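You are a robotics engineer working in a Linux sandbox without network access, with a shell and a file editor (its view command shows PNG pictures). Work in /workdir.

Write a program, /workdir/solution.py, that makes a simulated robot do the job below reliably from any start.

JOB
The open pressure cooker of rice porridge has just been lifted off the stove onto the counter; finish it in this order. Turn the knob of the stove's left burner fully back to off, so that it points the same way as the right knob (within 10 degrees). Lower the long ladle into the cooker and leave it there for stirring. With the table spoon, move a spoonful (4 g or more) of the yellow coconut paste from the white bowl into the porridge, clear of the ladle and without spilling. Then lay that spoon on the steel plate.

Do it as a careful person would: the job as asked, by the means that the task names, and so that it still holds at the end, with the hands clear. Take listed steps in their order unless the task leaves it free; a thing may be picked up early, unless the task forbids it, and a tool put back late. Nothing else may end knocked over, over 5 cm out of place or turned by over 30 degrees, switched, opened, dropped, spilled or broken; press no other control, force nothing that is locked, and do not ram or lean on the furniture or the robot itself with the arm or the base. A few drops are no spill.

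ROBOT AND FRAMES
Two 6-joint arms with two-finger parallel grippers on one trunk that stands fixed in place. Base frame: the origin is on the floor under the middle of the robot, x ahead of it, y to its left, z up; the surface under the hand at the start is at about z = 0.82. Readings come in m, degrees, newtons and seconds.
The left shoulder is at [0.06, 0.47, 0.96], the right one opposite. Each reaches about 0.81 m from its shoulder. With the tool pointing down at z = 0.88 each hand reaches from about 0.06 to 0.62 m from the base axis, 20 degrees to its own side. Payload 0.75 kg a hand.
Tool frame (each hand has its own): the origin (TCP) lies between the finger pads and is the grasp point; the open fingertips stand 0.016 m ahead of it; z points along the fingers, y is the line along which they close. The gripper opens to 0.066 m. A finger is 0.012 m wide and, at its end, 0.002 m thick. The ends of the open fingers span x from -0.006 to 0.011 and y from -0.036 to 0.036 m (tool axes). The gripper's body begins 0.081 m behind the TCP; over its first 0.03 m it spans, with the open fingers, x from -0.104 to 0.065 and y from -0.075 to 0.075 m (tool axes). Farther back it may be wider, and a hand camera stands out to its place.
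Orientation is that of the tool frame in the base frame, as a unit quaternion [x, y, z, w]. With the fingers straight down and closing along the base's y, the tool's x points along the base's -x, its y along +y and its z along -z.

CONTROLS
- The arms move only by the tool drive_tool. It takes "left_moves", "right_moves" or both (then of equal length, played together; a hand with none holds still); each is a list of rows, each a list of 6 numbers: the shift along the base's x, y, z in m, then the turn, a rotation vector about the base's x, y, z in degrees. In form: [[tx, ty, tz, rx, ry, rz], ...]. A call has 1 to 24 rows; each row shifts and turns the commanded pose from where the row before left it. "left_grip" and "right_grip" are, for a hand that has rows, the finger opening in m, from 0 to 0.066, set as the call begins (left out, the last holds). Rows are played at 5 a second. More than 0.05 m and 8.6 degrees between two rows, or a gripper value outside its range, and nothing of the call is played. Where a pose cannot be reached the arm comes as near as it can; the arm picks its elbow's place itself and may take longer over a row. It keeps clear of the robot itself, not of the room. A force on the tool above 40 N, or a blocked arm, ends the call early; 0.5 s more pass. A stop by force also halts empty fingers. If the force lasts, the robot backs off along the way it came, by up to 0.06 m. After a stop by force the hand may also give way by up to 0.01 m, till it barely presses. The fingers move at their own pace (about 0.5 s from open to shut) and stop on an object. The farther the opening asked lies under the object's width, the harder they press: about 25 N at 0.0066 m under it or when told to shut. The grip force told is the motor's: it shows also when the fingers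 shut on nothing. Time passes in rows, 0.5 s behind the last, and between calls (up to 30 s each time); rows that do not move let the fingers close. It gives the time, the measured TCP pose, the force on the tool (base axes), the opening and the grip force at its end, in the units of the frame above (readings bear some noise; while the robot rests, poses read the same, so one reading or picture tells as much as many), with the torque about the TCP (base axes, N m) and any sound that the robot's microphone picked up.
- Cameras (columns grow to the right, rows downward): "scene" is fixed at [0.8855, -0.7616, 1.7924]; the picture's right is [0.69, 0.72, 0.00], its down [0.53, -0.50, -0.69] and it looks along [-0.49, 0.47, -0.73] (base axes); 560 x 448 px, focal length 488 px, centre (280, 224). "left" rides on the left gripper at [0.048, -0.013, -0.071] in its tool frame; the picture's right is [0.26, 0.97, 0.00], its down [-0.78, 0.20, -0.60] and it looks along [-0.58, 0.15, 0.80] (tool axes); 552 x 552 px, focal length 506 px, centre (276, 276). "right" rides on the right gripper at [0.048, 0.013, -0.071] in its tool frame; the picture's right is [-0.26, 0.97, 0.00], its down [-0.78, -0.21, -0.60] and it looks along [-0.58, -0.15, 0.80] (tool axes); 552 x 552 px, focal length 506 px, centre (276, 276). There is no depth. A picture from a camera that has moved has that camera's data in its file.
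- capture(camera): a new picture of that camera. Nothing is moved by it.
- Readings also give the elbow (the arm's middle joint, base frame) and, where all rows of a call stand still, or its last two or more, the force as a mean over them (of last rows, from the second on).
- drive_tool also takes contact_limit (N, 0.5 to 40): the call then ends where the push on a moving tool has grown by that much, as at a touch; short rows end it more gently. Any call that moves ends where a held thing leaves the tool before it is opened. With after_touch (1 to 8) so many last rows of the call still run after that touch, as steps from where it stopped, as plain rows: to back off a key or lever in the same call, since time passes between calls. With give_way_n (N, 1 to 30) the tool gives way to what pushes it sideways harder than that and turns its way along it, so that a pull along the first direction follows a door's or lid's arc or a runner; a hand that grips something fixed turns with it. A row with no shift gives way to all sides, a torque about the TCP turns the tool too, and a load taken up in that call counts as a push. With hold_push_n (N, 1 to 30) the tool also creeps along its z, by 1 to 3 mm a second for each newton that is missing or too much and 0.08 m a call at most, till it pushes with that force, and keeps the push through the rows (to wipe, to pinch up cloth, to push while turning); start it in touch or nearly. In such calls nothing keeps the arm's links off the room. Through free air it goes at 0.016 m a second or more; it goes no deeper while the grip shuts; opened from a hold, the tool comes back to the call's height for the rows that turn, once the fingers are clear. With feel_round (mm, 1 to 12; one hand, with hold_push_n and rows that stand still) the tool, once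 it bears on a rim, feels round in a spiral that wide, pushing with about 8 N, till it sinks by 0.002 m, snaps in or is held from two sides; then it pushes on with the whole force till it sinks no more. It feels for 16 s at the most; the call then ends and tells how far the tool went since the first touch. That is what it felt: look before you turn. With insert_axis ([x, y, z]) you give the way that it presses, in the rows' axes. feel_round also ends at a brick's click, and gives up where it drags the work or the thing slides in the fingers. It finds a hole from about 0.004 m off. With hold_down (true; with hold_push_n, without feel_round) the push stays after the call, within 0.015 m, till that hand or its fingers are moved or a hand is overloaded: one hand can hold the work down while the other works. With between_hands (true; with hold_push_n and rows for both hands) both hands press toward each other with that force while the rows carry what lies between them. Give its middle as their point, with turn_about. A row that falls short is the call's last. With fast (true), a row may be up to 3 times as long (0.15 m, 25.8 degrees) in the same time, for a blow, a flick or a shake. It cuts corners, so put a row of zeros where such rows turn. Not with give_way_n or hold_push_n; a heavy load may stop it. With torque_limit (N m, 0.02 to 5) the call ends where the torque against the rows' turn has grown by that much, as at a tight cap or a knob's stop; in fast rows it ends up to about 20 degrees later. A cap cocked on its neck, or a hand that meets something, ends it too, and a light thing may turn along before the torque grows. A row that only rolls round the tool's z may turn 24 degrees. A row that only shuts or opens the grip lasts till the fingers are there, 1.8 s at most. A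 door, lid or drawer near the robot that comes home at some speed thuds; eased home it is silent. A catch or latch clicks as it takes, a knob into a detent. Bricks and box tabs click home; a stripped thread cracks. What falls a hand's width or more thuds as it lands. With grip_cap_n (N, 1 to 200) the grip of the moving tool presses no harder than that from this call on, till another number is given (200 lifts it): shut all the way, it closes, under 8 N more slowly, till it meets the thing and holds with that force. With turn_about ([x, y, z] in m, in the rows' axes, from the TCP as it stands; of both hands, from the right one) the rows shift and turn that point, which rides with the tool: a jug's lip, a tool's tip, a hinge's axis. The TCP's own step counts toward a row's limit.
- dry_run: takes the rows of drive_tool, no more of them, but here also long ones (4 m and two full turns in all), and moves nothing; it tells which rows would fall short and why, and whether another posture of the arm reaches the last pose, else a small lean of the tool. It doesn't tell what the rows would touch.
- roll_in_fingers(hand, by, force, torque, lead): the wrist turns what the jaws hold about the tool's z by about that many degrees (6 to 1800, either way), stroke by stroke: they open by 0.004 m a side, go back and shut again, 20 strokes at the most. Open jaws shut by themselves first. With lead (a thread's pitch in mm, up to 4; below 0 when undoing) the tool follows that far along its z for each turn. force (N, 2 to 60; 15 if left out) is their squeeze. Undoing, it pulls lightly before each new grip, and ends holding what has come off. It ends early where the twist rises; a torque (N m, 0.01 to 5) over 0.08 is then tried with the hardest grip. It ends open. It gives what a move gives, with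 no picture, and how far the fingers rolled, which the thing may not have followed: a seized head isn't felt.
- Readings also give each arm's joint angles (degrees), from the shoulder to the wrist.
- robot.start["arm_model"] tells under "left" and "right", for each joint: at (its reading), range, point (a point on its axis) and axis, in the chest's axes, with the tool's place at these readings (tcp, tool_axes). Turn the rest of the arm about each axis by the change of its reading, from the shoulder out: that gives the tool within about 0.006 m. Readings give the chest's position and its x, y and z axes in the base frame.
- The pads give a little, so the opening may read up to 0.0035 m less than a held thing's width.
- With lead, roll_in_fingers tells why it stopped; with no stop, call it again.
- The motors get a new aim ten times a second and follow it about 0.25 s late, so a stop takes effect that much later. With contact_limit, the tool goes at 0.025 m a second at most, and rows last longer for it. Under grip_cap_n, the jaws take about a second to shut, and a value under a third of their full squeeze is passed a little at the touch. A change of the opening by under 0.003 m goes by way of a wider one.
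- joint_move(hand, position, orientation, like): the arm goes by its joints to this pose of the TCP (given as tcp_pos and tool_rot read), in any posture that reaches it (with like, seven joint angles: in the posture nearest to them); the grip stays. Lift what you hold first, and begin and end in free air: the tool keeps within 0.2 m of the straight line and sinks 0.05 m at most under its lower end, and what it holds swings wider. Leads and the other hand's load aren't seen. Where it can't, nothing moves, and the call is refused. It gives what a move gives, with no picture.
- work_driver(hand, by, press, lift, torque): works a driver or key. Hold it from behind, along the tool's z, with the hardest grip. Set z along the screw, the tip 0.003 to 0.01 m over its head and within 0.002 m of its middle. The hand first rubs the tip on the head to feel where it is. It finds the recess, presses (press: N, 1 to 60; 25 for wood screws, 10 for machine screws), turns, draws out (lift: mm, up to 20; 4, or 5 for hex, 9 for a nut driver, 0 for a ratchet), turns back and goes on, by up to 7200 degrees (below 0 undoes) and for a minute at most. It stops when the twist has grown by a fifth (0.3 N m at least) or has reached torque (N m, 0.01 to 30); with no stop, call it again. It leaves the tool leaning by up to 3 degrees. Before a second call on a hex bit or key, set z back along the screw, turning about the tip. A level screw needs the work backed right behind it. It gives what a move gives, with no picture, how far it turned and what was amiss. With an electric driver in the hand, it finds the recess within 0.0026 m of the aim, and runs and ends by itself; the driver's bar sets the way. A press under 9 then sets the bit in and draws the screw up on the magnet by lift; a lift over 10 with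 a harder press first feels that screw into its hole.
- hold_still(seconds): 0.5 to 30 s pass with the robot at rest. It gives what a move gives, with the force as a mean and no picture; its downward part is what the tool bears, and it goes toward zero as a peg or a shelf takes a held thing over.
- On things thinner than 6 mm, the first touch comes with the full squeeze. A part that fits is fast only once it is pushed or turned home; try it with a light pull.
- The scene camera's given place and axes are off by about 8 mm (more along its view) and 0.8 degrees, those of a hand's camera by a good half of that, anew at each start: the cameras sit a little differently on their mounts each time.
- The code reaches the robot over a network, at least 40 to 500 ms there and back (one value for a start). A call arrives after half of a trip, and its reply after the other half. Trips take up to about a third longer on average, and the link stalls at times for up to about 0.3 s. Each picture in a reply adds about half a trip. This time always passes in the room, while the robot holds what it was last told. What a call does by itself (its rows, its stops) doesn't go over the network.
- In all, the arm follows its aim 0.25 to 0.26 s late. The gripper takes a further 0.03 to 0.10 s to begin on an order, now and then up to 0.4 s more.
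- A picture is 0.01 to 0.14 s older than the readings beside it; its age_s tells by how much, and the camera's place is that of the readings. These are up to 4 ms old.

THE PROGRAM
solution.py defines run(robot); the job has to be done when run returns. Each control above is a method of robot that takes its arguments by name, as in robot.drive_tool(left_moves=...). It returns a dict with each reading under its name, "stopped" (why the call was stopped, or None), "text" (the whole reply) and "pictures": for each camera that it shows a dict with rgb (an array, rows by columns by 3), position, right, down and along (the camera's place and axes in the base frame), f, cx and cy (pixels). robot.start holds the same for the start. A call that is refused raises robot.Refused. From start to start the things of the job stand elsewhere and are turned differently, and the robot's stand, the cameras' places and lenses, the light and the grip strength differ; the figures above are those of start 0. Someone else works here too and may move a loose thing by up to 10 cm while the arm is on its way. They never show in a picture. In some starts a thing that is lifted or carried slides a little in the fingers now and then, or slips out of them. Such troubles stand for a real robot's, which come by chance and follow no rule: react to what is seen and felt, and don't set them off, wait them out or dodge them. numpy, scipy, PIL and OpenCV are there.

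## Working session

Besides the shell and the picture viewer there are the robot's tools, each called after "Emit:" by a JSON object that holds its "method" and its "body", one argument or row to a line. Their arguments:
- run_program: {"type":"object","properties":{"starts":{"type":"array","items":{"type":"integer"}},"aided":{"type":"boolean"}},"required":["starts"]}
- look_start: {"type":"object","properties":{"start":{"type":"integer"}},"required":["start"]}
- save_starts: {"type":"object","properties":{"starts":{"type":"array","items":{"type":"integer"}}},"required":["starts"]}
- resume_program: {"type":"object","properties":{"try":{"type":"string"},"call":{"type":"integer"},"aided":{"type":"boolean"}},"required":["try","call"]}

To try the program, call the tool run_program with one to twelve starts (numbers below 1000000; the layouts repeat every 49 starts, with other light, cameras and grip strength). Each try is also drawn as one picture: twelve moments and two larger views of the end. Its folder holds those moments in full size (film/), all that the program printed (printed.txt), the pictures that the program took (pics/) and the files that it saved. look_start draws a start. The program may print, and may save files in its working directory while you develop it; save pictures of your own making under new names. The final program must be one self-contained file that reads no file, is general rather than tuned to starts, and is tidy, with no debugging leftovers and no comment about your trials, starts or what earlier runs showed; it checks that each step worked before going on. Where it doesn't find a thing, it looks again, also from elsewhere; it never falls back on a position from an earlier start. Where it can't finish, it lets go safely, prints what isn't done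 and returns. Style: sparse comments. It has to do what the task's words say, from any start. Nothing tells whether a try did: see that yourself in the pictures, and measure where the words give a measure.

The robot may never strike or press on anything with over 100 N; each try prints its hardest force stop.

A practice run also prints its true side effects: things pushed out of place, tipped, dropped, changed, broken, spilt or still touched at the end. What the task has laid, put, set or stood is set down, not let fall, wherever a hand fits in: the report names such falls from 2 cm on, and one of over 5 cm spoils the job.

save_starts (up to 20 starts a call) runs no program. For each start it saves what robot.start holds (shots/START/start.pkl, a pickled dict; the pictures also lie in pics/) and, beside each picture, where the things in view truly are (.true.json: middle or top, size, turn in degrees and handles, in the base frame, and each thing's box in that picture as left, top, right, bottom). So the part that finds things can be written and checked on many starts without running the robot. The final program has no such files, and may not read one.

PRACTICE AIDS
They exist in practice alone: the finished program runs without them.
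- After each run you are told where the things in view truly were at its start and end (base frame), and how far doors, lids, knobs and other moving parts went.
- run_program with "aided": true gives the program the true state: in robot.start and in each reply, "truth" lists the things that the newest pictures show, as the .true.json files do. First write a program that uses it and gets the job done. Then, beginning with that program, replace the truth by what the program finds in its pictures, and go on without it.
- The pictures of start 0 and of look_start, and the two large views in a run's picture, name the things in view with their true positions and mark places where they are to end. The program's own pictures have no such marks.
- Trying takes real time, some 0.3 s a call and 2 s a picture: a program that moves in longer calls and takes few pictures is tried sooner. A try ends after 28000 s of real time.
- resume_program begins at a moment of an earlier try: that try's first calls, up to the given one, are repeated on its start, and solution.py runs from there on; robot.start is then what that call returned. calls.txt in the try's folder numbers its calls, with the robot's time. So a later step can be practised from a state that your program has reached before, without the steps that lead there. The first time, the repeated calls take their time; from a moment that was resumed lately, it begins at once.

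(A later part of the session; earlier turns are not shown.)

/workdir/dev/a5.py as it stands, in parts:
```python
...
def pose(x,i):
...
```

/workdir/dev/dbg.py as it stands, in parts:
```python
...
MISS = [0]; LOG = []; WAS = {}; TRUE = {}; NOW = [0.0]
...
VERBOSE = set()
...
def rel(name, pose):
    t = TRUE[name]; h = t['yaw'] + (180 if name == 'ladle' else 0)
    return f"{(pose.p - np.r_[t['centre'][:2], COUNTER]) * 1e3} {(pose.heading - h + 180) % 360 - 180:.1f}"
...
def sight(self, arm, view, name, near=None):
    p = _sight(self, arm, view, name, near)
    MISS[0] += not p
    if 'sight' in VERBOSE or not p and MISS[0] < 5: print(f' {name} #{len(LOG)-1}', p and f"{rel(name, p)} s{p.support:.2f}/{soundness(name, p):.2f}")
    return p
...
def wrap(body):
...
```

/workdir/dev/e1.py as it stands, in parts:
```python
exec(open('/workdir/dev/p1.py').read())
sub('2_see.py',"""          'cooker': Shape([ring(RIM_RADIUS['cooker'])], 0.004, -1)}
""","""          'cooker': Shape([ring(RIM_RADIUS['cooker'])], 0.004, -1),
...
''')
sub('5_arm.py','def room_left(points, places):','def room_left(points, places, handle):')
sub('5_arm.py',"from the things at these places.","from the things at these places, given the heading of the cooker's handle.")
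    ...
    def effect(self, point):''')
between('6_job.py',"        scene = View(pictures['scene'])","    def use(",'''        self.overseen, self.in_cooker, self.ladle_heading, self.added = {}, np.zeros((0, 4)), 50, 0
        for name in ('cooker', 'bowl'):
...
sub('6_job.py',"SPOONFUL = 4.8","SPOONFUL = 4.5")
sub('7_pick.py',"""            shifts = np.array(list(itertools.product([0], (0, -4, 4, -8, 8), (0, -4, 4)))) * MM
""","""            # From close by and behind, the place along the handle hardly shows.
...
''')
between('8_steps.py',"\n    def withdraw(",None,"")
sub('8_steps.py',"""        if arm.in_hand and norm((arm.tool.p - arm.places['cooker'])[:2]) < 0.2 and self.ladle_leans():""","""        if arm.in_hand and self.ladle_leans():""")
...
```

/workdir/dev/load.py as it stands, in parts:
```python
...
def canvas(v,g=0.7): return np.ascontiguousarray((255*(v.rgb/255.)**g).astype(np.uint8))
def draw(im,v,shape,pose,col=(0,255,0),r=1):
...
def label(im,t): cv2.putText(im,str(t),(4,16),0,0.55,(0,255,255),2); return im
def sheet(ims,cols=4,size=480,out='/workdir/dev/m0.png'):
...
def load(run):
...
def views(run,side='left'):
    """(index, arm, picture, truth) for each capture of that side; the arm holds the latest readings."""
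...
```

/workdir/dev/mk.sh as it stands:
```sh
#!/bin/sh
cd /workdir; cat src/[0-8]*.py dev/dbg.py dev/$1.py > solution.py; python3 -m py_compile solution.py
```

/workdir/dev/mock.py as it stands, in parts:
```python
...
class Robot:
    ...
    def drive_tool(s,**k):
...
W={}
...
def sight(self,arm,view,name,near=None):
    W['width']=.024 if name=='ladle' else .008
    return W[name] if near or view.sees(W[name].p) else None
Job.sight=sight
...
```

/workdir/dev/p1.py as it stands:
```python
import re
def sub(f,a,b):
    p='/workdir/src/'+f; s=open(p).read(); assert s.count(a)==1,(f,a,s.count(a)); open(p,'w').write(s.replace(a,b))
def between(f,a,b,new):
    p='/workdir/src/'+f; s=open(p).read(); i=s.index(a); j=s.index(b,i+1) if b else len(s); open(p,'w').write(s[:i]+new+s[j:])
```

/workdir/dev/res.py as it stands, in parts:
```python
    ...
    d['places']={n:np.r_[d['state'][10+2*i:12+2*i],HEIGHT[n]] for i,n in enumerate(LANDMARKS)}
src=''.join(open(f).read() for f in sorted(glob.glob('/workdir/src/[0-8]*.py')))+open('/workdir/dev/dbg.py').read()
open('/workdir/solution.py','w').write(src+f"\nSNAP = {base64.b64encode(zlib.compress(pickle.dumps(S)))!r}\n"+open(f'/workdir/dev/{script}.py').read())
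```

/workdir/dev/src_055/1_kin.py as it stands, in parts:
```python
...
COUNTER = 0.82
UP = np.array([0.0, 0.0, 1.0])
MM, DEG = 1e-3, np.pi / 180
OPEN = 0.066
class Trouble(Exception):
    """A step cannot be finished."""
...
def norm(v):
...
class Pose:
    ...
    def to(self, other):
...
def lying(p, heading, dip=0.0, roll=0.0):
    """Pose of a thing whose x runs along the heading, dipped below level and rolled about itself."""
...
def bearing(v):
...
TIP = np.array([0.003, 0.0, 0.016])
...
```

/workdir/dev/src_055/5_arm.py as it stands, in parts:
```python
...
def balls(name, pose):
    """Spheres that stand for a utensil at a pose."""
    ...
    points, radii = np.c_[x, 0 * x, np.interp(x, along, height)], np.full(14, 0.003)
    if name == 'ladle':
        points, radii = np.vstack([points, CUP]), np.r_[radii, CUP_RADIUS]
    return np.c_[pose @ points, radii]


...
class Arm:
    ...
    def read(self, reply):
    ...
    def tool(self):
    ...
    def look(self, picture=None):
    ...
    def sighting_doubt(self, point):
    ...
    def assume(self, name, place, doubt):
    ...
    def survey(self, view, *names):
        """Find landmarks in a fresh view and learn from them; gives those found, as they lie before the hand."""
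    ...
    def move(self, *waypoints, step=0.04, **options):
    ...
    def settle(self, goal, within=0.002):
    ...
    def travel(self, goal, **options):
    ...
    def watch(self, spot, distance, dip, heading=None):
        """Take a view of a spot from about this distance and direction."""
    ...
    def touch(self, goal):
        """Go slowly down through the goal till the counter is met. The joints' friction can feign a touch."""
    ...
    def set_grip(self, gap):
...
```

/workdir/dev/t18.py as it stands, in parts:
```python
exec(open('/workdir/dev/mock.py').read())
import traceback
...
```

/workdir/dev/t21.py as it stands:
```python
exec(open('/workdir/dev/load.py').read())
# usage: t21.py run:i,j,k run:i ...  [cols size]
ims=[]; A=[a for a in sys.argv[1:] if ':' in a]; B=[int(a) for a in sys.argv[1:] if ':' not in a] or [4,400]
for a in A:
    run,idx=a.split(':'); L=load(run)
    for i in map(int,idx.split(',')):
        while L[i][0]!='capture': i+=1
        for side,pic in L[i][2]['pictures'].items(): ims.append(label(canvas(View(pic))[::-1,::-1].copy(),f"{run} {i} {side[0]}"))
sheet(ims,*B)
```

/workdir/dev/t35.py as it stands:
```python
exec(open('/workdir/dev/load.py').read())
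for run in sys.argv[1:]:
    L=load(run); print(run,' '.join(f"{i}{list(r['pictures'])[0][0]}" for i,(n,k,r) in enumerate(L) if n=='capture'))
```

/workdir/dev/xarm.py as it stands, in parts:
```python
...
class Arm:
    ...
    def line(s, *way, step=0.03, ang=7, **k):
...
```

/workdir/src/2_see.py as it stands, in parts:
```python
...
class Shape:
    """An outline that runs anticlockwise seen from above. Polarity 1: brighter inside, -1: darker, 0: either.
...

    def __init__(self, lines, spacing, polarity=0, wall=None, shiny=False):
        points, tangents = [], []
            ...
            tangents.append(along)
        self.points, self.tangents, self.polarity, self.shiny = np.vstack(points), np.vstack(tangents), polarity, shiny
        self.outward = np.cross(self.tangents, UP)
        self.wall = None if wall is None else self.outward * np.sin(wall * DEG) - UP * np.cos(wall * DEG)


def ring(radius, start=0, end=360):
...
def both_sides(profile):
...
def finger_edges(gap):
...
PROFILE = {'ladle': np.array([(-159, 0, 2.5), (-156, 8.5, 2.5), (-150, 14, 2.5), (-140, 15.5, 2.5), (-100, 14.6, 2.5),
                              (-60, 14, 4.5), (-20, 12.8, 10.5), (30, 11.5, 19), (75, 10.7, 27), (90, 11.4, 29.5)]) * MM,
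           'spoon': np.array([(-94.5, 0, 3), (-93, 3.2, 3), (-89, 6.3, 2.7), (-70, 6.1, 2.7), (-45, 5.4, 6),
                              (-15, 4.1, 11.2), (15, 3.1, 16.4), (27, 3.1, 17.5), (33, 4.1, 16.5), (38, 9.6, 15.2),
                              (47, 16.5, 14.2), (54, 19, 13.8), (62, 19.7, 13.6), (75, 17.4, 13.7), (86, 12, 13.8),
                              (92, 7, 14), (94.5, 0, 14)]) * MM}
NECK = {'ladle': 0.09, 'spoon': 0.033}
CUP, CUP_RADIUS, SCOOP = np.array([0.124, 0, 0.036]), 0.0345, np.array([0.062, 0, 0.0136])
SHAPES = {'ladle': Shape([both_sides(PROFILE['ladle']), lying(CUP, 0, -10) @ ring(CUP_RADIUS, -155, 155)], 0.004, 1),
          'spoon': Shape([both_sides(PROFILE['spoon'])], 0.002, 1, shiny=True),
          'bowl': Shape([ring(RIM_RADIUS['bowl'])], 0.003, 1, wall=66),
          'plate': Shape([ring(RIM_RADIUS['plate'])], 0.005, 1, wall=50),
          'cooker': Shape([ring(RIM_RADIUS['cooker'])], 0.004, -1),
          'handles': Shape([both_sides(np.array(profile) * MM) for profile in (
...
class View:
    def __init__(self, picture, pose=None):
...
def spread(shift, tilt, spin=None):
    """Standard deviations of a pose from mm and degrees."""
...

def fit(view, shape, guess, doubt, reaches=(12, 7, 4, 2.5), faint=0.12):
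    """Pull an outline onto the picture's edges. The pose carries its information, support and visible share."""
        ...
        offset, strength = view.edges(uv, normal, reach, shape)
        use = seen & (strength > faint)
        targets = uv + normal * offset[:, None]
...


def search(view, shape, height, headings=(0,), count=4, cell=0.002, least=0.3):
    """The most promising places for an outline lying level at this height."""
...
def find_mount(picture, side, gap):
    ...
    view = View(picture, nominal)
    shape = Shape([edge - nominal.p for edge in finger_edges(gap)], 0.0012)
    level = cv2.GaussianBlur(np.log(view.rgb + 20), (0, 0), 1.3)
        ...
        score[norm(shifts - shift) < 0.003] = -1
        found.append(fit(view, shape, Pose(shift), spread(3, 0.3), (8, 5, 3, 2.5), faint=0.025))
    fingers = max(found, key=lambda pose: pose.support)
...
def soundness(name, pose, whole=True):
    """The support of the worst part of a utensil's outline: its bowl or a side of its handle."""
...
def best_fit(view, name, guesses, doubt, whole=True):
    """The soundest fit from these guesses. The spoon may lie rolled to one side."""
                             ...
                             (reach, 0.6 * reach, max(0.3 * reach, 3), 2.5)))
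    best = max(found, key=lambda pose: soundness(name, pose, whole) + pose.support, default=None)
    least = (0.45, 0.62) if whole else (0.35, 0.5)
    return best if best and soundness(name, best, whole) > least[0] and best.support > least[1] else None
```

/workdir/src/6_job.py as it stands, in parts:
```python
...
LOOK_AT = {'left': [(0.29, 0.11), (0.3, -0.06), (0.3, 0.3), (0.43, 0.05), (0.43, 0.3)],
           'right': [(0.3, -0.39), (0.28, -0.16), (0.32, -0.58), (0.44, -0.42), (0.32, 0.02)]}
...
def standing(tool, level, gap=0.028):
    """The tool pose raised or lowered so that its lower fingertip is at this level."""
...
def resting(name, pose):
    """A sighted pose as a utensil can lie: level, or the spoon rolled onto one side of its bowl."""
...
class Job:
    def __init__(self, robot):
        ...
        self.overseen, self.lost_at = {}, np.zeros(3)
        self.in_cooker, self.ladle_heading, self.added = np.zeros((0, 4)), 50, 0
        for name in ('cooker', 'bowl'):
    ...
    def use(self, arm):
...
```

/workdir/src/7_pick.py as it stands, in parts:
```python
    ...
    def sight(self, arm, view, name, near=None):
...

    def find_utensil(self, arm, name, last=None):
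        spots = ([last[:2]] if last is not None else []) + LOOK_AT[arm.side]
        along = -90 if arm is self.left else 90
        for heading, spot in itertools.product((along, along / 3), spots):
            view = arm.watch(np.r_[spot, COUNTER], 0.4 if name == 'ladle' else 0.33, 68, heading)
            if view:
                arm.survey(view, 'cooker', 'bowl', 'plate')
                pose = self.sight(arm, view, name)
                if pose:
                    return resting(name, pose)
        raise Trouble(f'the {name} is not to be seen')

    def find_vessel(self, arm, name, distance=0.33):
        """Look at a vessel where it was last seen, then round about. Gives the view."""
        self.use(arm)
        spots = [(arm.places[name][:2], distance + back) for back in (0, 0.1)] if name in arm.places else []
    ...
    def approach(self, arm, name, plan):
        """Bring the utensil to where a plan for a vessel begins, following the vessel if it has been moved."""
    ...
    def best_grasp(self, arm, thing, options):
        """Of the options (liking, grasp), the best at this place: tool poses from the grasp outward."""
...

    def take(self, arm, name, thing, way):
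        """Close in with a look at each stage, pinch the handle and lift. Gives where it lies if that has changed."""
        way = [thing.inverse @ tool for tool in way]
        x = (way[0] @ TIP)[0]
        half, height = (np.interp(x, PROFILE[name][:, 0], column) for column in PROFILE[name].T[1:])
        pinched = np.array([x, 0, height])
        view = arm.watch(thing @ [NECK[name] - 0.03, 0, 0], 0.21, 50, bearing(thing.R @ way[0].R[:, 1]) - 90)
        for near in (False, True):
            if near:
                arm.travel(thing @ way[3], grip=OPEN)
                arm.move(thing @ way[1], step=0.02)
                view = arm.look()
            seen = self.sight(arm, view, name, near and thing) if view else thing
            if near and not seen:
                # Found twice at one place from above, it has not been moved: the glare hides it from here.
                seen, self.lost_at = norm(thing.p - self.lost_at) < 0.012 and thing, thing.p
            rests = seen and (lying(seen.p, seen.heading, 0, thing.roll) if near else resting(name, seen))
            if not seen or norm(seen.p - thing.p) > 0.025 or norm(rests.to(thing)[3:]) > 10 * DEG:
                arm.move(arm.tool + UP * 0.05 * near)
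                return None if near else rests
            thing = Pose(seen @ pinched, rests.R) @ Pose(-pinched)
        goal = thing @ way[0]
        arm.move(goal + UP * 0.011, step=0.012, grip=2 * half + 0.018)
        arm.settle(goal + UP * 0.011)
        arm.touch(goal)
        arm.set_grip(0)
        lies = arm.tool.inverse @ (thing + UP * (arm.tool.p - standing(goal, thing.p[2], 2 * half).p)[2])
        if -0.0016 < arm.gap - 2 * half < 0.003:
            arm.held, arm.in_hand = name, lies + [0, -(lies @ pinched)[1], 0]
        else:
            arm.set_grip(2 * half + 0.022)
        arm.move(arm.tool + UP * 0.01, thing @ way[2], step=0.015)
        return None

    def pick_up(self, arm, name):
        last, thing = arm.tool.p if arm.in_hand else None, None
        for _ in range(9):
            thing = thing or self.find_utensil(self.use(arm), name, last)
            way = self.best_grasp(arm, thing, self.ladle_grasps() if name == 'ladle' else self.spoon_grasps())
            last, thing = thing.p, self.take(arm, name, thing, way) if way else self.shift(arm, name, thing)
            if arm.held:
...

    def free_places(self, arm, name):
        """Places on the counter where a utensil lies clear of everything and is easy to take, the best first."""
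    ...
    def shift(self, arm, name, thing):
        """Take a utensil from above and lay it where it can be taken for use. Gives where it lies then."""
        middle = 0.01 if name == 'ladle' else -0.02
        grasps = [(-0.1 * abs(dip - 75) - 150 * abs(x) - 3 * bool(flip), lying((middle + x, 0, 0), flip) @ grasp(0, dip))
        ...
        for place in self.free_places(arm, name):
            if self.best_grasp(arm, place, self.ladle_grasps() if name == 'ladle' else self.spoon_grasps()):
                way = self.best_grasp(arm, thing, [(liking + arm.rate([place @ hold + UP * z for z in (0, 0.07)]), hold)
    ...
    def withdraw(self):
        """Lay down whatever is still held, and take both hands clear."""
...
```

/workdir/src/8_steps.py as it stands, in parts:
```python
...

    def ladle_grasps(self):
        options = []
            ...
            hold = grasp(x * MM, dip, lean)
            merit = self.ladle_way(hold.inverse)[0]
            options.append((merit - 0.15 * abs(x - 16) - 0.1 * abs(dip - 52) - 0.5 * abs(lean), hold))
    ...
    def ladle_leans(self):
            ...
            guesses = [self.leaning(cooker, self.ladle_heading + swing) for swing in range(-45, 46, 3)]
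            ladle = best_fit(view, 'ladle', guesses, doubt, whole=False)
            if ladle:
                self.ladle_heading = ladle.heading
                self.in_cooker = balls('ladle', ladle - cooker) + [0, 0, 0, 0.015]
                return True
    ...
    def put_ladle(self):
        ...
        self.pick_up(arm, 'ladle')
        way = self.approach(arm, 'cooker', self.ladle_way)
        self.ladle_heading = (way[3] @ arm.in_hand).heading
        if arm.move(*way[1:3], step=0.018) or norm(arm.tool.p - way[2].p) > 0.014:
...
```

View /workdir/dev/m0.png

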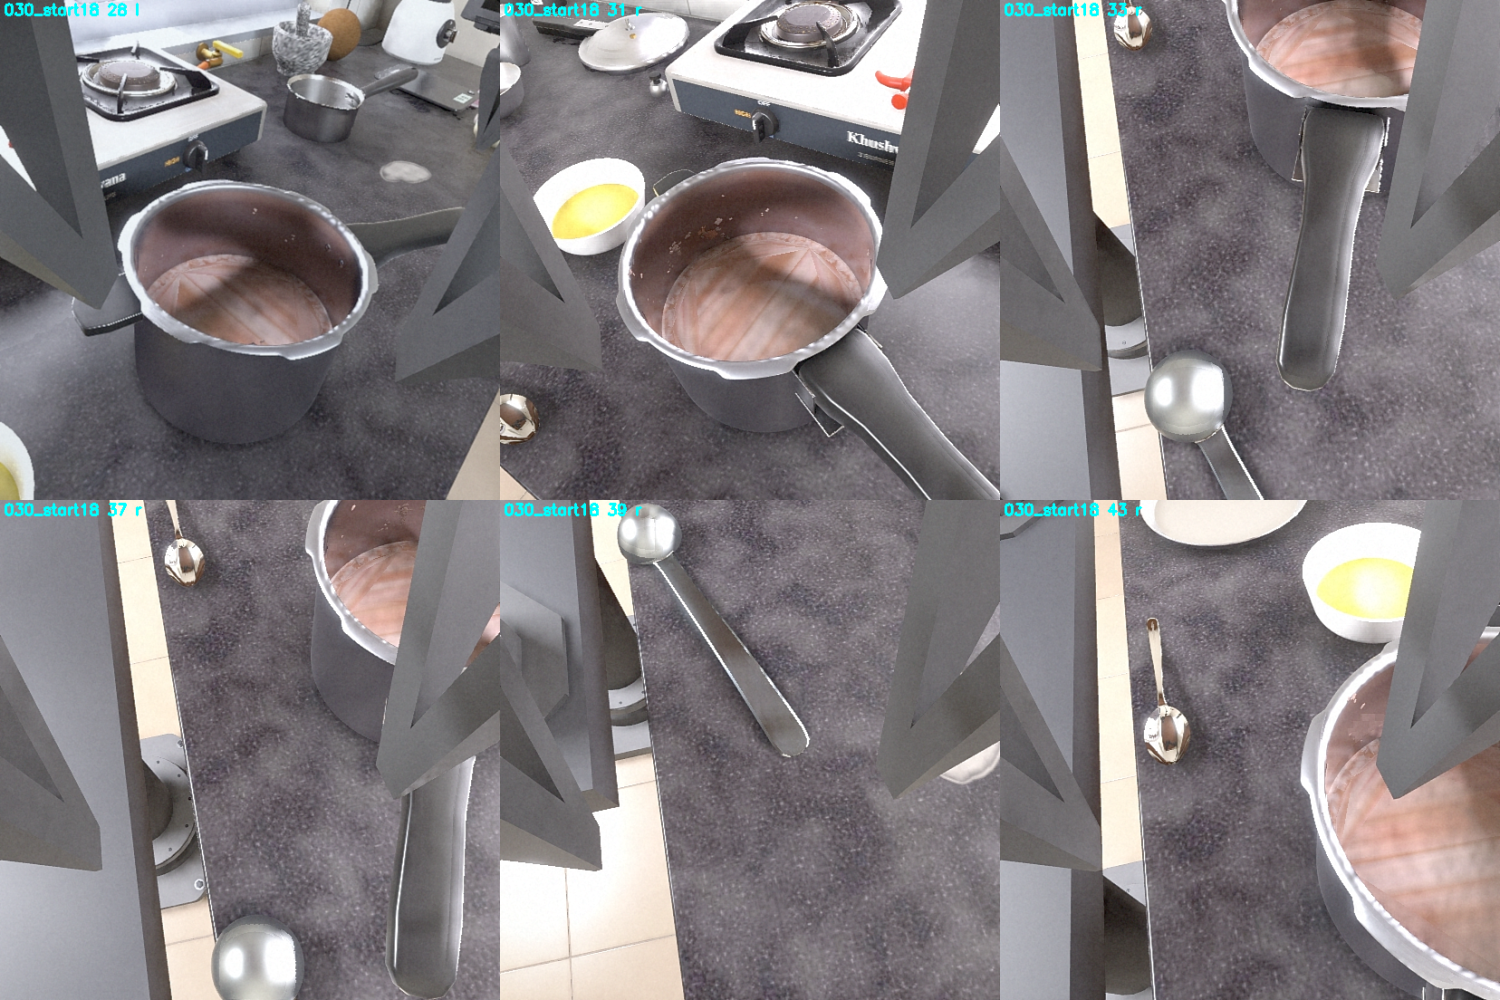

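```bash
cd /workdir/dev; cp -r ../src src_056; cat > e2.py <<'EOF'
exec(open('/workdir/dev/p1.py').read())
sub('2_see.py',"""NECK = {'ladle': 0.09, 'spoon': 0.033}
""","""PROFILE['upturned ladle'] = np.c_[PROFILE['ladle'][:, :2], np.array([2, 2, 2.5, 3, 7.5, 10.5, 9.7, 7.5, 5.3, 4.6]) * MM]
NECK = {'ladle': 0.09, 'upturned ladle': 0.09, 'spoon': 0.033}
""")
sub('2_see.py',"""          'spoon': Shape(""","""          'upturned ladle': Shape([both_sides(PROFILE['upturned ladle']), ring(CUP_RADIUS, -155, 155) + [0.125, 0, 0.005]], 0.004),
          'spoon': Shape(""")
EOF
python3 e2.py; cat > t54.py <<'EOF'
exec(open('/workdir/dev/load.py').read())
ims=[]
for i,arm,pic,T in views('030_start18','right'):
    if i in (15,17,39,41,45,47,49,56,58,60):
        im=None
        for form in ('ladle','upturned ladle'):
            v=arm.look(pic); doubt=arm.sighting_doubt(v.pose@[0,0,.25])+np.diag(spread(0,0,6)**2)
            G=search(v,SHAPES[form],COUNTER,range(0,360,3),5,least=.6)
            F=[fit(v,SHAPES[form],g,doubt,(6,4,3,2.5),faint=float(sys.argv[1])) for g in G]; p=max(F,key=lambda p:soundness(form,p)+p.support)
            t=T['ladle']; print(i,form,t['tilt'],(p.p-np.r_[t['centre'][:2],COUNTER])*1e3,round(p.heading-t['yaw']-180),'sup %.2f sound %.2f share %.2f'%(p.support,soundness(form,p),p.share))
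            im=canvas(v) if im is None else im
            if form!='ladle': draw(im,v,SHAPES[form],p)
        ims.append(label(im[::-1,::-1].copy(),i))
sheet(ims,5,330)
EOF
python3 t54.py 0.12; python3 t54.py 0.06 | grep upt
```

```text
15 ladle 10 [-2.7 -9.   3.3] -1 sup 1.00 sound 1.00 share 1.00
15 upturned ladle 10 [-2.7 17.   2. ] -1 sup 0.87 sound 0.83 share 1.00
17 ladle 10 [-3.2 -5.  -1.6] 0 sup 0.97 sound 0.91 share 0.74
17 upturned ladle 10 [-3.2  8.3  5.4] 0 sup 0.78 sound 0.53 share 0.78
39 ladle 177 [  5.  -17.7   3.4] 0 sup 0.61 sound 0.45 share 1.00
39 upturned ladle 177 [-0.5 -0.3  6.3] -1 sup 0.78 sound 0.64 share 1.00
41 ladle 177 [ 13.6 -42.1   8.6] -3 sup 0.59 sound 0.23 share 0.58
41 upturned ladle 177 [-0.8 -4.   9.8] -2 sup 0.90 sound 0.67 share 0.65
45 ladle 177 [  8.  -14.1 -11.9] 5 sup 0.48 sound 0.31 share 0.46
45 upturned ladle 177 [  7.2 -15.8  -8.4] 1 sup 0.71 sound 0.54 share 0.47
47 ladle 177 [  2.2 -14.1 -12.6] 4 sup 0.80 sound 0.60 share 0.69
47 upturned ladle 177 [-1.7 -8.8 -1.8] 0 sup 0.83 sound 0.70 share 0.72
49 ladle 177 [-8.9 20.4  4.4] -183 sup 0.38 sound 0.00 share 0.71
49 upturned ladle 177 [-13.1  34.6  -9.1] 0 sup 0.57 sound 0.38 share 0.79
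56 ladle 177 [-70.3 422.9   6.3] -24 sup 0.46 sound 0.06 share 0.80
56 upturned ladle 177 [-43.8 504.6   7.9] -21 sup 0.71 sound 0.00 share 0.62
58 ladle 177 [  4.6 -17.    2.3] 0 sup 0.59 sound 0.43 share 1.00
58 upturned ladle 177 [-0.8 -0.4  5.9] -1 sup 0.81 sound 0.68 share 1.00
60 ladle 177 [-3.4 -4.6 -2.3] -2 sup 0.60 sound 0.13 share 0.66
60 upturned ladle 177 [-0.9 -3.9 10.4] -1 sup 0.90 sound 0.58 share 0.66
15 upturned ladle 10 [-2.7 17.   2. ] -1 sup 0.89 sound 0.88 share 1.00
17 upturned ladle 10 [-3.1 13.4  2.4] 0 sup 0.87 sound 0.79 share 0.79
39 upturned ladle 177 [-0.6 -0.2  6.3] -1 sup 0.87 sound 0.70 share 1.00
41 upturned ladle 177 [-1.1 -4.1  9.2] -2 sup 0.97 sound 0.92 share 0.65
45 upturned ladle 177 [  6.9 -15.9  -8.6] 0 sup 0.72 sound 0.54 share 0.47
47 upturned ladle 177 [-1.8 -8.9 -1.5] 0 sup 0.86 sound 0.77 share 0.72
49 upturned ladle 177 [-12.6  32.5  -7.7] 0 sup 0.62 sound 0.45 share 0.78
56 upturned ladle 177 [-44.1 514.6   2.9] -21 sup 0.79 sound 0.00 share 0.60
58 upturned ladle 177 [-0.8 -0.1  5.4] -1 sup 0.86 sound 0.74 share 1.00
60 upturned ladle 177 [-1.3 -4.1  9.2] -2 sup 0.97 sound 0.91 share 0.65
```

View /workdir/dev/m0.png

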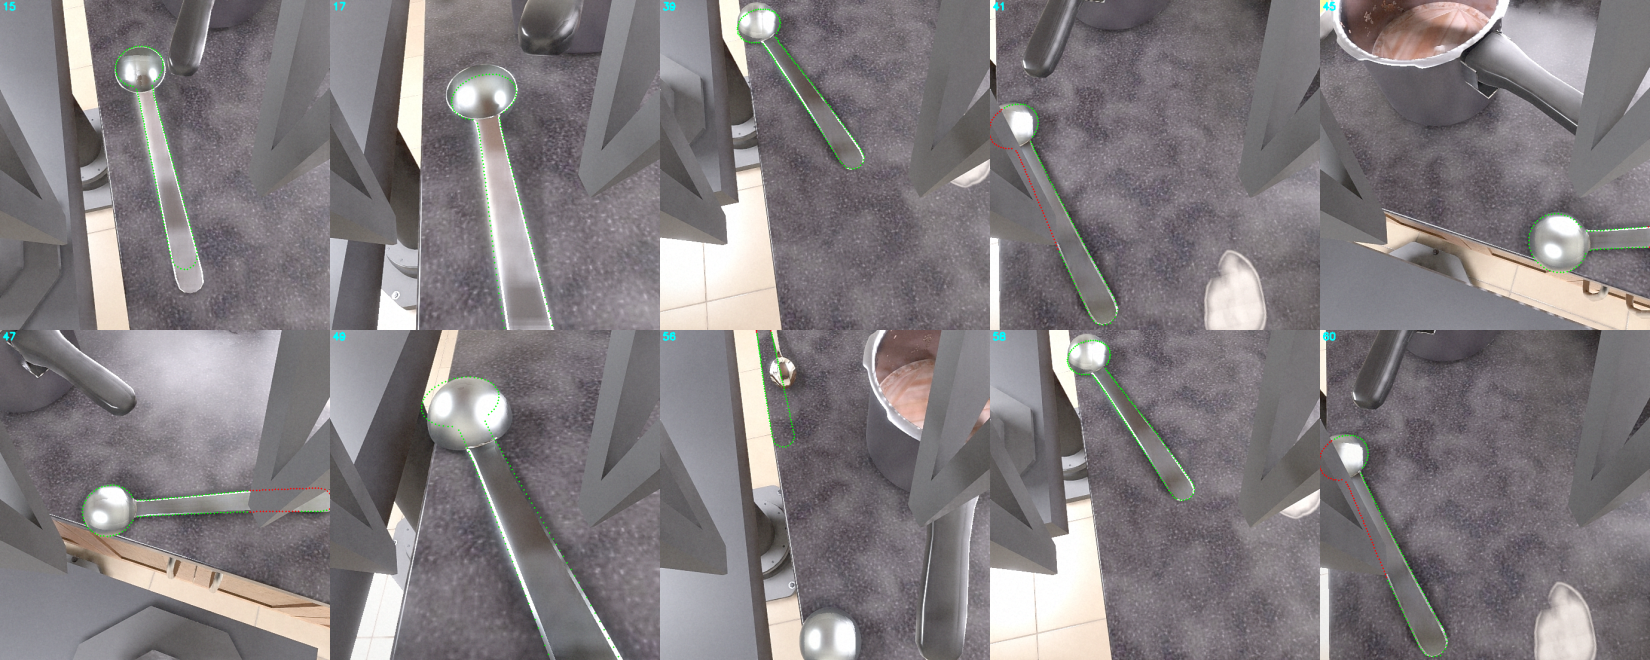

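```bash
cd /workdir/dev; cat > e2.py <<'EOF'
exec(open('/workdir/dev/p1.py').read())
sub('2_see.py',"""NECK = {'ladle': 0.09, 'upturned ladle': 0.09, 'spoon': 0.033}
""","""NECK = {'ladle': 0.09, 'upturned ladle': 0.09, 'spoon': 0.033}
# For either way that the ladle may lie, the pose of an upright one with its handle along the same line.
UPRIGHT = {'ladle': Pose(), 'upturned ladle': lying((-0.006, 0, -0.005), 0, 12.7)}
""")
sub('2_see.py',"""    best = max(found, key=lambda pose: soundness(name, pose, whole) + pose.support, default=None)
    least = (0.45, 0.62) if whole else (0.35, 0.5)
    return best if best and soundness(name, best, whole) > least[0] and best.support > least[1] else None""",
"""    for pose in found:
        pose.name, pose.merit = name, soundness(name, pose, whole) + pose.support
    best, least = soundest(found), (0.45, 0.62) if whole else (0.35, 0.5)
    return best if best and soundness(name, best, whole) > least[0] and best.support > least[1] else None


def soundest(fits):
    return max(filter(None, fits), key=lambda pose: pose.merit, default=None)""")
sub('5_arm.py',"    if name == 'ladle':\n        points, radii = np.vstack","    if name != 'spoon':\n        points, radii = np.vstack")
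between('7_pick.py',"    def find_utensil","    def find_vessel",'''    def find_utensil(self, arm, name, last=None):
        """How a utensil lies (a ladle that has fallen may be upturned) and where."""
        spots = ([last[:2]] if last is not None else []) + LOOK_AT[arm.side]
        names = UPRIGHT if name in UPRIGHT and arm.in_hand else [name]
        along = -90 if arm is self.left else 90
        for heading, spot in itertools.product((along, along / 3), spots):
            view = arm.watch(np.r_[spot, COUNTER], 0.33 if name == 'spoon' else 0.4, 68, heading)
            if view:
                arm.survey(view, 'cooker', 'bowl', 'plate')
                pose = soundest(self.sight(arm, view, name) for name in names)
                if pose:
                    return pose.name, resting(name, pose)
        raise Trouble(f'the {name} is not to be seen')

''')
between('7_pick.py',"    def take(","    def free_places",'''    def take(self, arm, name, thing, way):
        """Close in with a look at each stage, pinch the handle and lift. Gives where it lies if that has changed."""
        way = [thing.inverse @ tool for tool in way]
        x = (way[0] @ TIP)[0]
        half, height = (np.interp(x, PROFILE[name][:, 0], column) for column in PROFILE[name].T[1:])
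        pinched, slack = np.array([x, 0, height]), 0.018
        for near in (False, True):
            if near:
                arm.travel(thing @ way[3], grip=OPEN)
                arm.move(thing @ way[1], step=0.02)
            if name == 'upturned ladle':
                # Its dome has no fixed outline from the side.
                slack = 0.034
                continue
            view = arm.look() if near else arm.watch(thing @ [NECK[name] - 0.03, 0, 0], 0.21, 50,
                                                     bearing(thing.R @ way[0].R[:, 1]) - 90)
            seen = view and self.sight(arm, view, name, near and thing)
            if not seen:
                # If it is found from above at the same place once more, only glare hides it from here.
                if view and norm(thing.p - self.lost_at) > 0.015:
                    self.lost_at = thing.p
                    arm.move(arm.tool + UP * 0.05 * near)
                    return None
                slack += 0.006
                continue
            rests = lying(seen.p, seen.heading, 0, thing.roll) if near else resting(name, seen)
            if norm(seen.p - thing.p) > 0.025 or norm(rests.to(thing)[3:]) > 10 * DEG:
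                arm.move(arm.tool + UP * 0.05 * near)
                return None if near else rests
            thing = Pose(seen @ pinched, rests.R) @ Pose(-pinched)
        goal = thing @ way[0]
        arm.move(goal + UP * 0.011, step=0.012, grip=2 * half + slack)
        arm.settle(goal + UP * 0.011)
        arm.touch(goal)
        arm.set_grip(0)
        lies = arm.tool.inverse @ (thing + UP * (arm.tool.p - standing(goal, thing.p[2], 2 * half).p)[2])
        if -0.0016 < arm.gap - 2 * half < 0.003:
            arm.held, arm.in_hand = name, lies + [0, -(lies @ pinched)[1], 0]
        else:
            arm.set_grip(2 * half + 0.022)
        arm.move(arm.tool + UP * 0.01, thing @ way[2], step=0.015)
        return None

    def grasps(self, name):
        return self.spoon_grasps() if name == 'spoon' else self.ladle_grasps(name)

    def pick_up(self, arm, name):
        last, thing = arm.tool.p if arm.in_hand else None, None
        for _ in range(9):
            if thing is None:
                name, thing = self.find_utensil(self.use(arm), name, last)
            way = self.best_grasp(arm, thing, self.grasps(name))
            last, thing = thing.p, self.take(arm, name, thing, way) if way else self.shift(arm, name, thing)
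            if arm.held:
                return
        raise Trouble(f'the {name} cannot be picked up')

''')
sub('7_pick.py',"middle = 0.01 if name == 'ladle' else -0.02","middle = -0.02 if name == 'spoon' else 0.01")
sub('7_pick.py',"self.best_grasp(arm, place, self.ladle_grasps() if name == 'ladle' else self.spoon_grasps())","self.best_grasp(arm, place, self.grasps(name))")
sub('8_steps.py',"def ladle_grasps(self):","def ladle_grasps(self, name):")
sub('8_steps.py',"merit = self.ladle_way(hold.inverse)[0]","merit = self.ladle_way(hold.inverse @ UPRIGHT[name])[0]")
sub('8_steps.py',"""            ladle = best_fit(view, 'ladle', guesses, doubt, whole=False)
""","""            ladle = soundest(best_fit(view, name, [guess @ UPRIGHT[name].inverse for guess in guesses], doubt, whole=False)
                             for name in {'ladle', self.ladle_lay})
""")
sub('8_steps.py',"balls('ladle', ladle - cooker)","balls(ladle.name, ladle - cooker)")
sub('8_steps.py',"""        way = self.approach(arm, 'cooker', self.ladle_way)
""","""        self.ladle_lay = arm.held
        way = self.approach(arm, 'cooker', lambda in_hand: self.ladle_way(in_hand @ UPRIGHT[arm.held]))
""")
sub('6_job.py',"self.in_cooker, self.ladle_heading, self.added = np.zeros((0, 4)), 50, 0","self.in_cooker, self.ladle_heading, self.ladle_lay, self.added = np.zeros((0, 4)), 50, 'ladle', 0")
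EOF
python3 e2.py
python3 - <<'EOF'
s=open('/workdir/dev/mock.py').read()
s=s.replace("    return W[name] if near","    if name not in W: return None\n    W[name].name,W[name].merit=name,1\n    return W[name] if near")
open('/workdir/dev/mock.py','w').write(s)
s=open('/workdir/dev/dbg.py').read()
s=s.replace("t = TRUE[name]; h = t['yaw'] + (180 if name == 'ladle' else 0)","t = TRUE[name.split()[-1]]; h = t['yaw'] + (180 if name != 'spoon' else 0)")
s=s.replace("MISS[0] += not p\n    if 'sight' in VERBOSE or not p and MISS[0] < 5:","MISS[0] += not p\n    if 'sight' in VERBOSE or not p and MISS[0] < 5 and name != 'upturned ladle' or p and name == 'upturned ladle':")
open('/workdir/dev/dbg.py','w').write(s)
EOF
python3 t18.py 21 0 | cut -c1-150
cat > x11.py <<'EOF'
def body(robot):
    r = robot.drive_tool(left_moves=[[0]*6]*4, right_moves=[[0]*6]*4, left_grip=OPEN, right_grip=OPEN)
    pics = {c: robot.capture(camera=c)['pictures'][c] for c in ('left', 'right', 'scene')}
    robot.start = dict(r, pictures=pics)
    job = Job(robot); VERBOSE.add('sight')
    for a in (job.left, job.right): a.assume('knob', np.array([0.675, 0.02, 0.873]), 0.02)
    job.right.in_hand = Pose()
    try: job.persist(job.put_ladle)
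    except Trouble as e: print('TROUBLE', e)
    job.withdraw()
run = wrap(body)
EOF
./mk.sh x11
```

```text
21 ok 117 ['out [-28.  28.]', 'rel ladle', 'rel spoon'] 2.2
0 ok 133 ['rel ladle', 'out [ 9. 29.]', 'rel spoon', 'rel spoon'] 2.1
```

Emit:
{"method": "resume_program", "body": {
  "try": "030_start18",
  "call": 28,
  "aided": true
}}

```text
start 18: the program ran to its end; ended at 105 s after 38 calls; force stops 0; side effects: none; picture: runs/057_start18/film.png
truly, at the start (base frame, m): left burner knob middle [0.666, 0.02, 0.873], turned to 90.0 degrees (shut 0.0, open 180.0); ladle middle [0.298, -0.397, 0.825], turned -89.0 degrees; pressure cooker middle [0.432, -0.177, 0.89], turned 0.0 degrees; spoon middle [0.257, 0.097, 0.829], turned -89.0 degrees; white bowl of coconut paste middle [0.47, 0.13, 0.85], turned -90.0 degrees; steel plate top [0.364, 0.369, 0.821], turned 27.0 degrees; steel plate middle [0.364, 0.369, 0.83], turned 27.0 degrees
truly, at the end (base frame, m): left burner knob middle [0.666, 0.02, 0.873], turned to -0.0 degrees (shut 0.0, open 180.0); ladle middle [0.418, -0.153, 0.935], turned -128.0 degrees; pressure cooker middle [0.432, -0.177, 0.89], turned 0.0 degrees; spoon middle [0.257, 0.097, 0.829], turned -89.0 degrees; white bowl of coconut paste middle [0.47, 0.13, 0.85], turned -90.0 degrees; steel plate top [0.364, 0.369, 0.821], turned 27.0 degrees; steel plate middle [0.364, 0.369, 0.83], turned 27.0 degrees
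truly, parts that move: left burner knob turns from 0 (shut) to 180 (open) degrees: 90 at the start, -0 to 90 on the way, -0 at the end; lighter button slides from 0 (shut) to 14 (open) mm: -0 at the start, -0 to -0 on the way, -0 at the end; right burner knob turns from 0 (shut) to 180 (open) degrees: 0 at the start, 0 to 0 on the way, 0 at the end
 leans False #9 50 vs 110.0 177
 ladle #15 None
 upturned ladle #15 None
 ladle #17 None
 upturned ladle #17 None
 ladle #19 None
 upturned ladle #19 None
 ladle #21 None
 upturned ladle #21 [20.   4.2  5.3] -1.5 s0.80/0.62
```

```bash
cd /workdir/dev; python3 t35.py 057; python3 t21.py 057:15,17,19,21,34,36 3 420; python3 - <<'EOF'
exec(open('/workdir/dev/load.py').read())
L=load('057')
for i in range(22,len(L)):
    r=L[i][2]; t=[t for t in r.get('truth',[]) if t['name']=='ladle']
    print(i,L[i][0][:5],r.get('right_finger_gap'),r.get('right_force'),t and (t[0]['centre'],t[0]['yaw'],t[0]['tilt']))
EOF
```

```text
057 2l 3r 4s 7l 9r 11s 13r 15r 17r 19r 21r 29s 30r 37l
22 drive 0.0659 [2.1, -1.2, 6.4] ([0.296, -0.455, 0.837], -70.0, 177)
23 drive 0.0659 [3.5, -2.5, 6.3] ([0.296, -0.455, 0.837], -70.0, 177)
24 drive 0.0577 [5.3, -0.8, 6.9] ([0.296, -0.455, 0.837], -70.0, 177)
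25 drive 0.0581 [-1.7, 0.1, 0.9] ([0.296, -0.455, 0.837], -70.0, 177)
26 drive 0.0242 [6.4, -2.4, 2.7] ([0.308, -0.45, 0.837], -69.0, 177)
27 drive 0.0242 [-3.2, 1.8, -10.7] ([0.307, -0.449, 0.887], -69.0, 177)
28 drive 0.0242 [0.2, 1.2, 5.9] ([0.368, -0.21, 1.049], -128.0, 175)
29 captu None None ([0.368, -0.21, 1.048], -128.0, 175)
30 captu None None ([0.368, -0.21, 1.048], -128.0, 175)
31 drive 0.0242 [-15.7, -15.4, -6.9] ([0.416, -0.155, 0.966], -128.0, 141)
32 drive 0.0246 [1.9, 0.5, 8.6] ([0.419, -0.153, 0.935], -128.0, 140)
33 drive 0.0464 [4.8, 3.8, 2.4] ([0.418, -0.153, 0.935], -128.0, 140)
34 drive 0.0464 [-2.0, -2.5, -9.7] ([0.418, -0.153, 0.935], -128.0, 140)
35 drive 0.0655 [10.2, 2.7, 7.0] ([0.418, -0.153, 0.935], -128.0, 140)
36 drive 0.0655 [8.9, 2.6, 5.4] ([0.418, -0.153, 0.935], -128.0, 140)
37 captu None None ([0.418, -0.153, 0.935], -128.0, 140)
38 drive 0.0655 [8.5, 2.6, 4.2] ([0.418, -0.153, 0.935], -128.0, 140)
```

View /workdir/dev/m0.png

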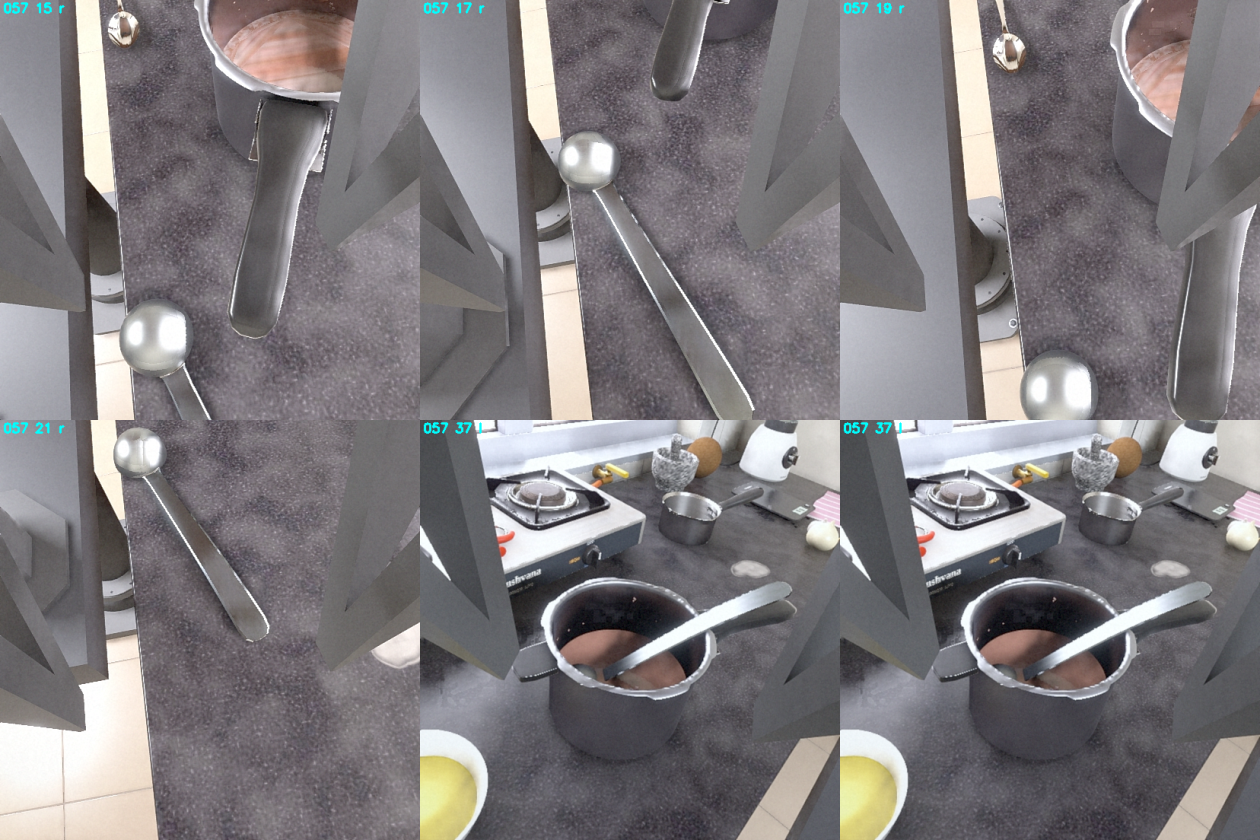

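```bash
cd /workdir/dev; cat > e2.py <<'EOF'
exec(open('/workdir/dev/p1.py').read())
sub('2_see.py',"def __init__(self, lines, spacing, polarity=0, wall=None, shiny=False):","def __init__(self, lines, spacing, polarity=0, wall=None, shiny=False, faint=0.12):")
sub('2_see.py',"""        self.points, self.tangents, self.polarity, self.shiny = np.vstack(points), np.vstack(tangents), polarity, shiny
""","""        self.points, self.tangents = np.vstack(points), np.vstack(tangents)
        self.polarity, self.shiny, self.faint = polarity, shiny, faint
""")
sub('2_see.py',"reaches=(12, 7, 4, 2.5), faint=0.12):","reaches=(12, 7, 4, 2.5)):")
sub('2_see.py',"(strength > faint)","(strength > shape.faint)")
sub('2_see.py',"finger_edges(gap)], 0.0012)","finger_edges(gap)], 0.0012, faint=0.025)")
sub('2_see.py',"(8, 5, 3, 2.5), faint=0.025))","(8, 5, 3, 2.5)))")
sub('2_see.py',"[0.125, 0, 0.005]], 0.004),","[0.125, 0, 0.005]],\n                                  0.004, faint=0.07),")
between('7_pick.py',"        pinched, slack = ","            seen = view and",'''        pinched, slack = np.array([x, 0, height]), 0.018
        for near in (False, True):
            if near:
                arm.travel(thing @ way[3], grip=OPEN)
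                arm.move(thing @ way[1], step=0.02)
            # The dome of an upturned ladle keeps its outline only from above.
            if name == 'upturned ladle' and near:
                slack = 0.036
                break
            view = arm.look() if near else arm.watch(thing @ [NECK[name] - 0.03, 0, 0],
                                                     *((0.28, 72) if name == 'upturned ladle' else (0.21, 50)),
                                                     bearing(thing.R @ way[0].R[:, 1]) - 90)
''')
EOF
python3 e2.py; ./mk.sh x11
```

```text
(no output)
```

Emit:
{"method": "resume_program", "body": {
  "try": "030_start18",
  "call": 28,
  "aided": true
}}

```text
start 18: the program ran to its end; ended at 99 s after 39 calls; force stops 0; side effects: none; picture: runs/058_start18/film.png
truly, at the start (base frame, m): left burner knob middle [0.666, 0.02, 0.873], turned to 90.0 degrees (shut 0.0, open 180.0); ladle middle [0.298, -0.397, 0.825], turned -89.0 degrees; pressure cooker middle [0.432, -0.177, 0.89], turned 0.0 degrees; spoon middle [0.257, 0.097, 0.829], turned -89.0 degrees; white bowl of coconut paste middle [0.47, 0.13, 0.85], turned -90.0 degrees; steel plate top [0.364, 0.369, 0.821], turned 27.0 degrees; steel plate middle [0.364, 0.369, 0.83], turned 27.0 degrees
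truly, at the end (base frame, m): left burner knob middle [0.666, 0.02, 0.873], turned to -0.0 degrees (shut 0.0, open 180.0); ladle middle [0.414, -0.159, 0.938], turned -128.0 degrees; pressure cooker middle [0.432, -0.177, 0.89], turned 0.0 degrees; spoon middle [0.257, 0.097, 0.829], turned -89.0 degrees; white bowl of coconut paste middle [0.47, 0.13, 0.85], turned -90.0 degrees; steel plate top [0.364, 0.369, 0.821], turned 27.0 degrees; steel plate middle [0.364, 0.369, 0.83], turned 27.0 degrees
truly, parts that move: left burner knob turns from 0 (shut) to 180 (open) degrees: 90 at the start, -0 to 90 on the way, -0 at the end; right burner knob turns from 0 (shut) to 180 (open) degrees: 0 at the start, 0 to 0 on the way, 0 at the end; lighter button slides from 0 (shut) to 14 (open) mm: -0 at the start, -0 to -0 on the way, -0 at the end
 leans False #9 50 vs 110.0 177
 ladle #15 None
 upturned ladle #15 None
 ladle #17 None
 upturned ladle #17 [ 7.8 14.5  1.9] -1.8 s0.87/0.72
 upturned ladle #19 [ 3.  14.6 -3.3] -2.2 s0.90/0.77
```

```bash
cd /workdir/dev; python3 t51.py ladle 047 055 056; python3 t52.py ladle; ./mk.sh x6
```

```text
62 32
056_start36 20 near  None
056_start39 21 near  None
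bad near 2 29 far 0 30
```

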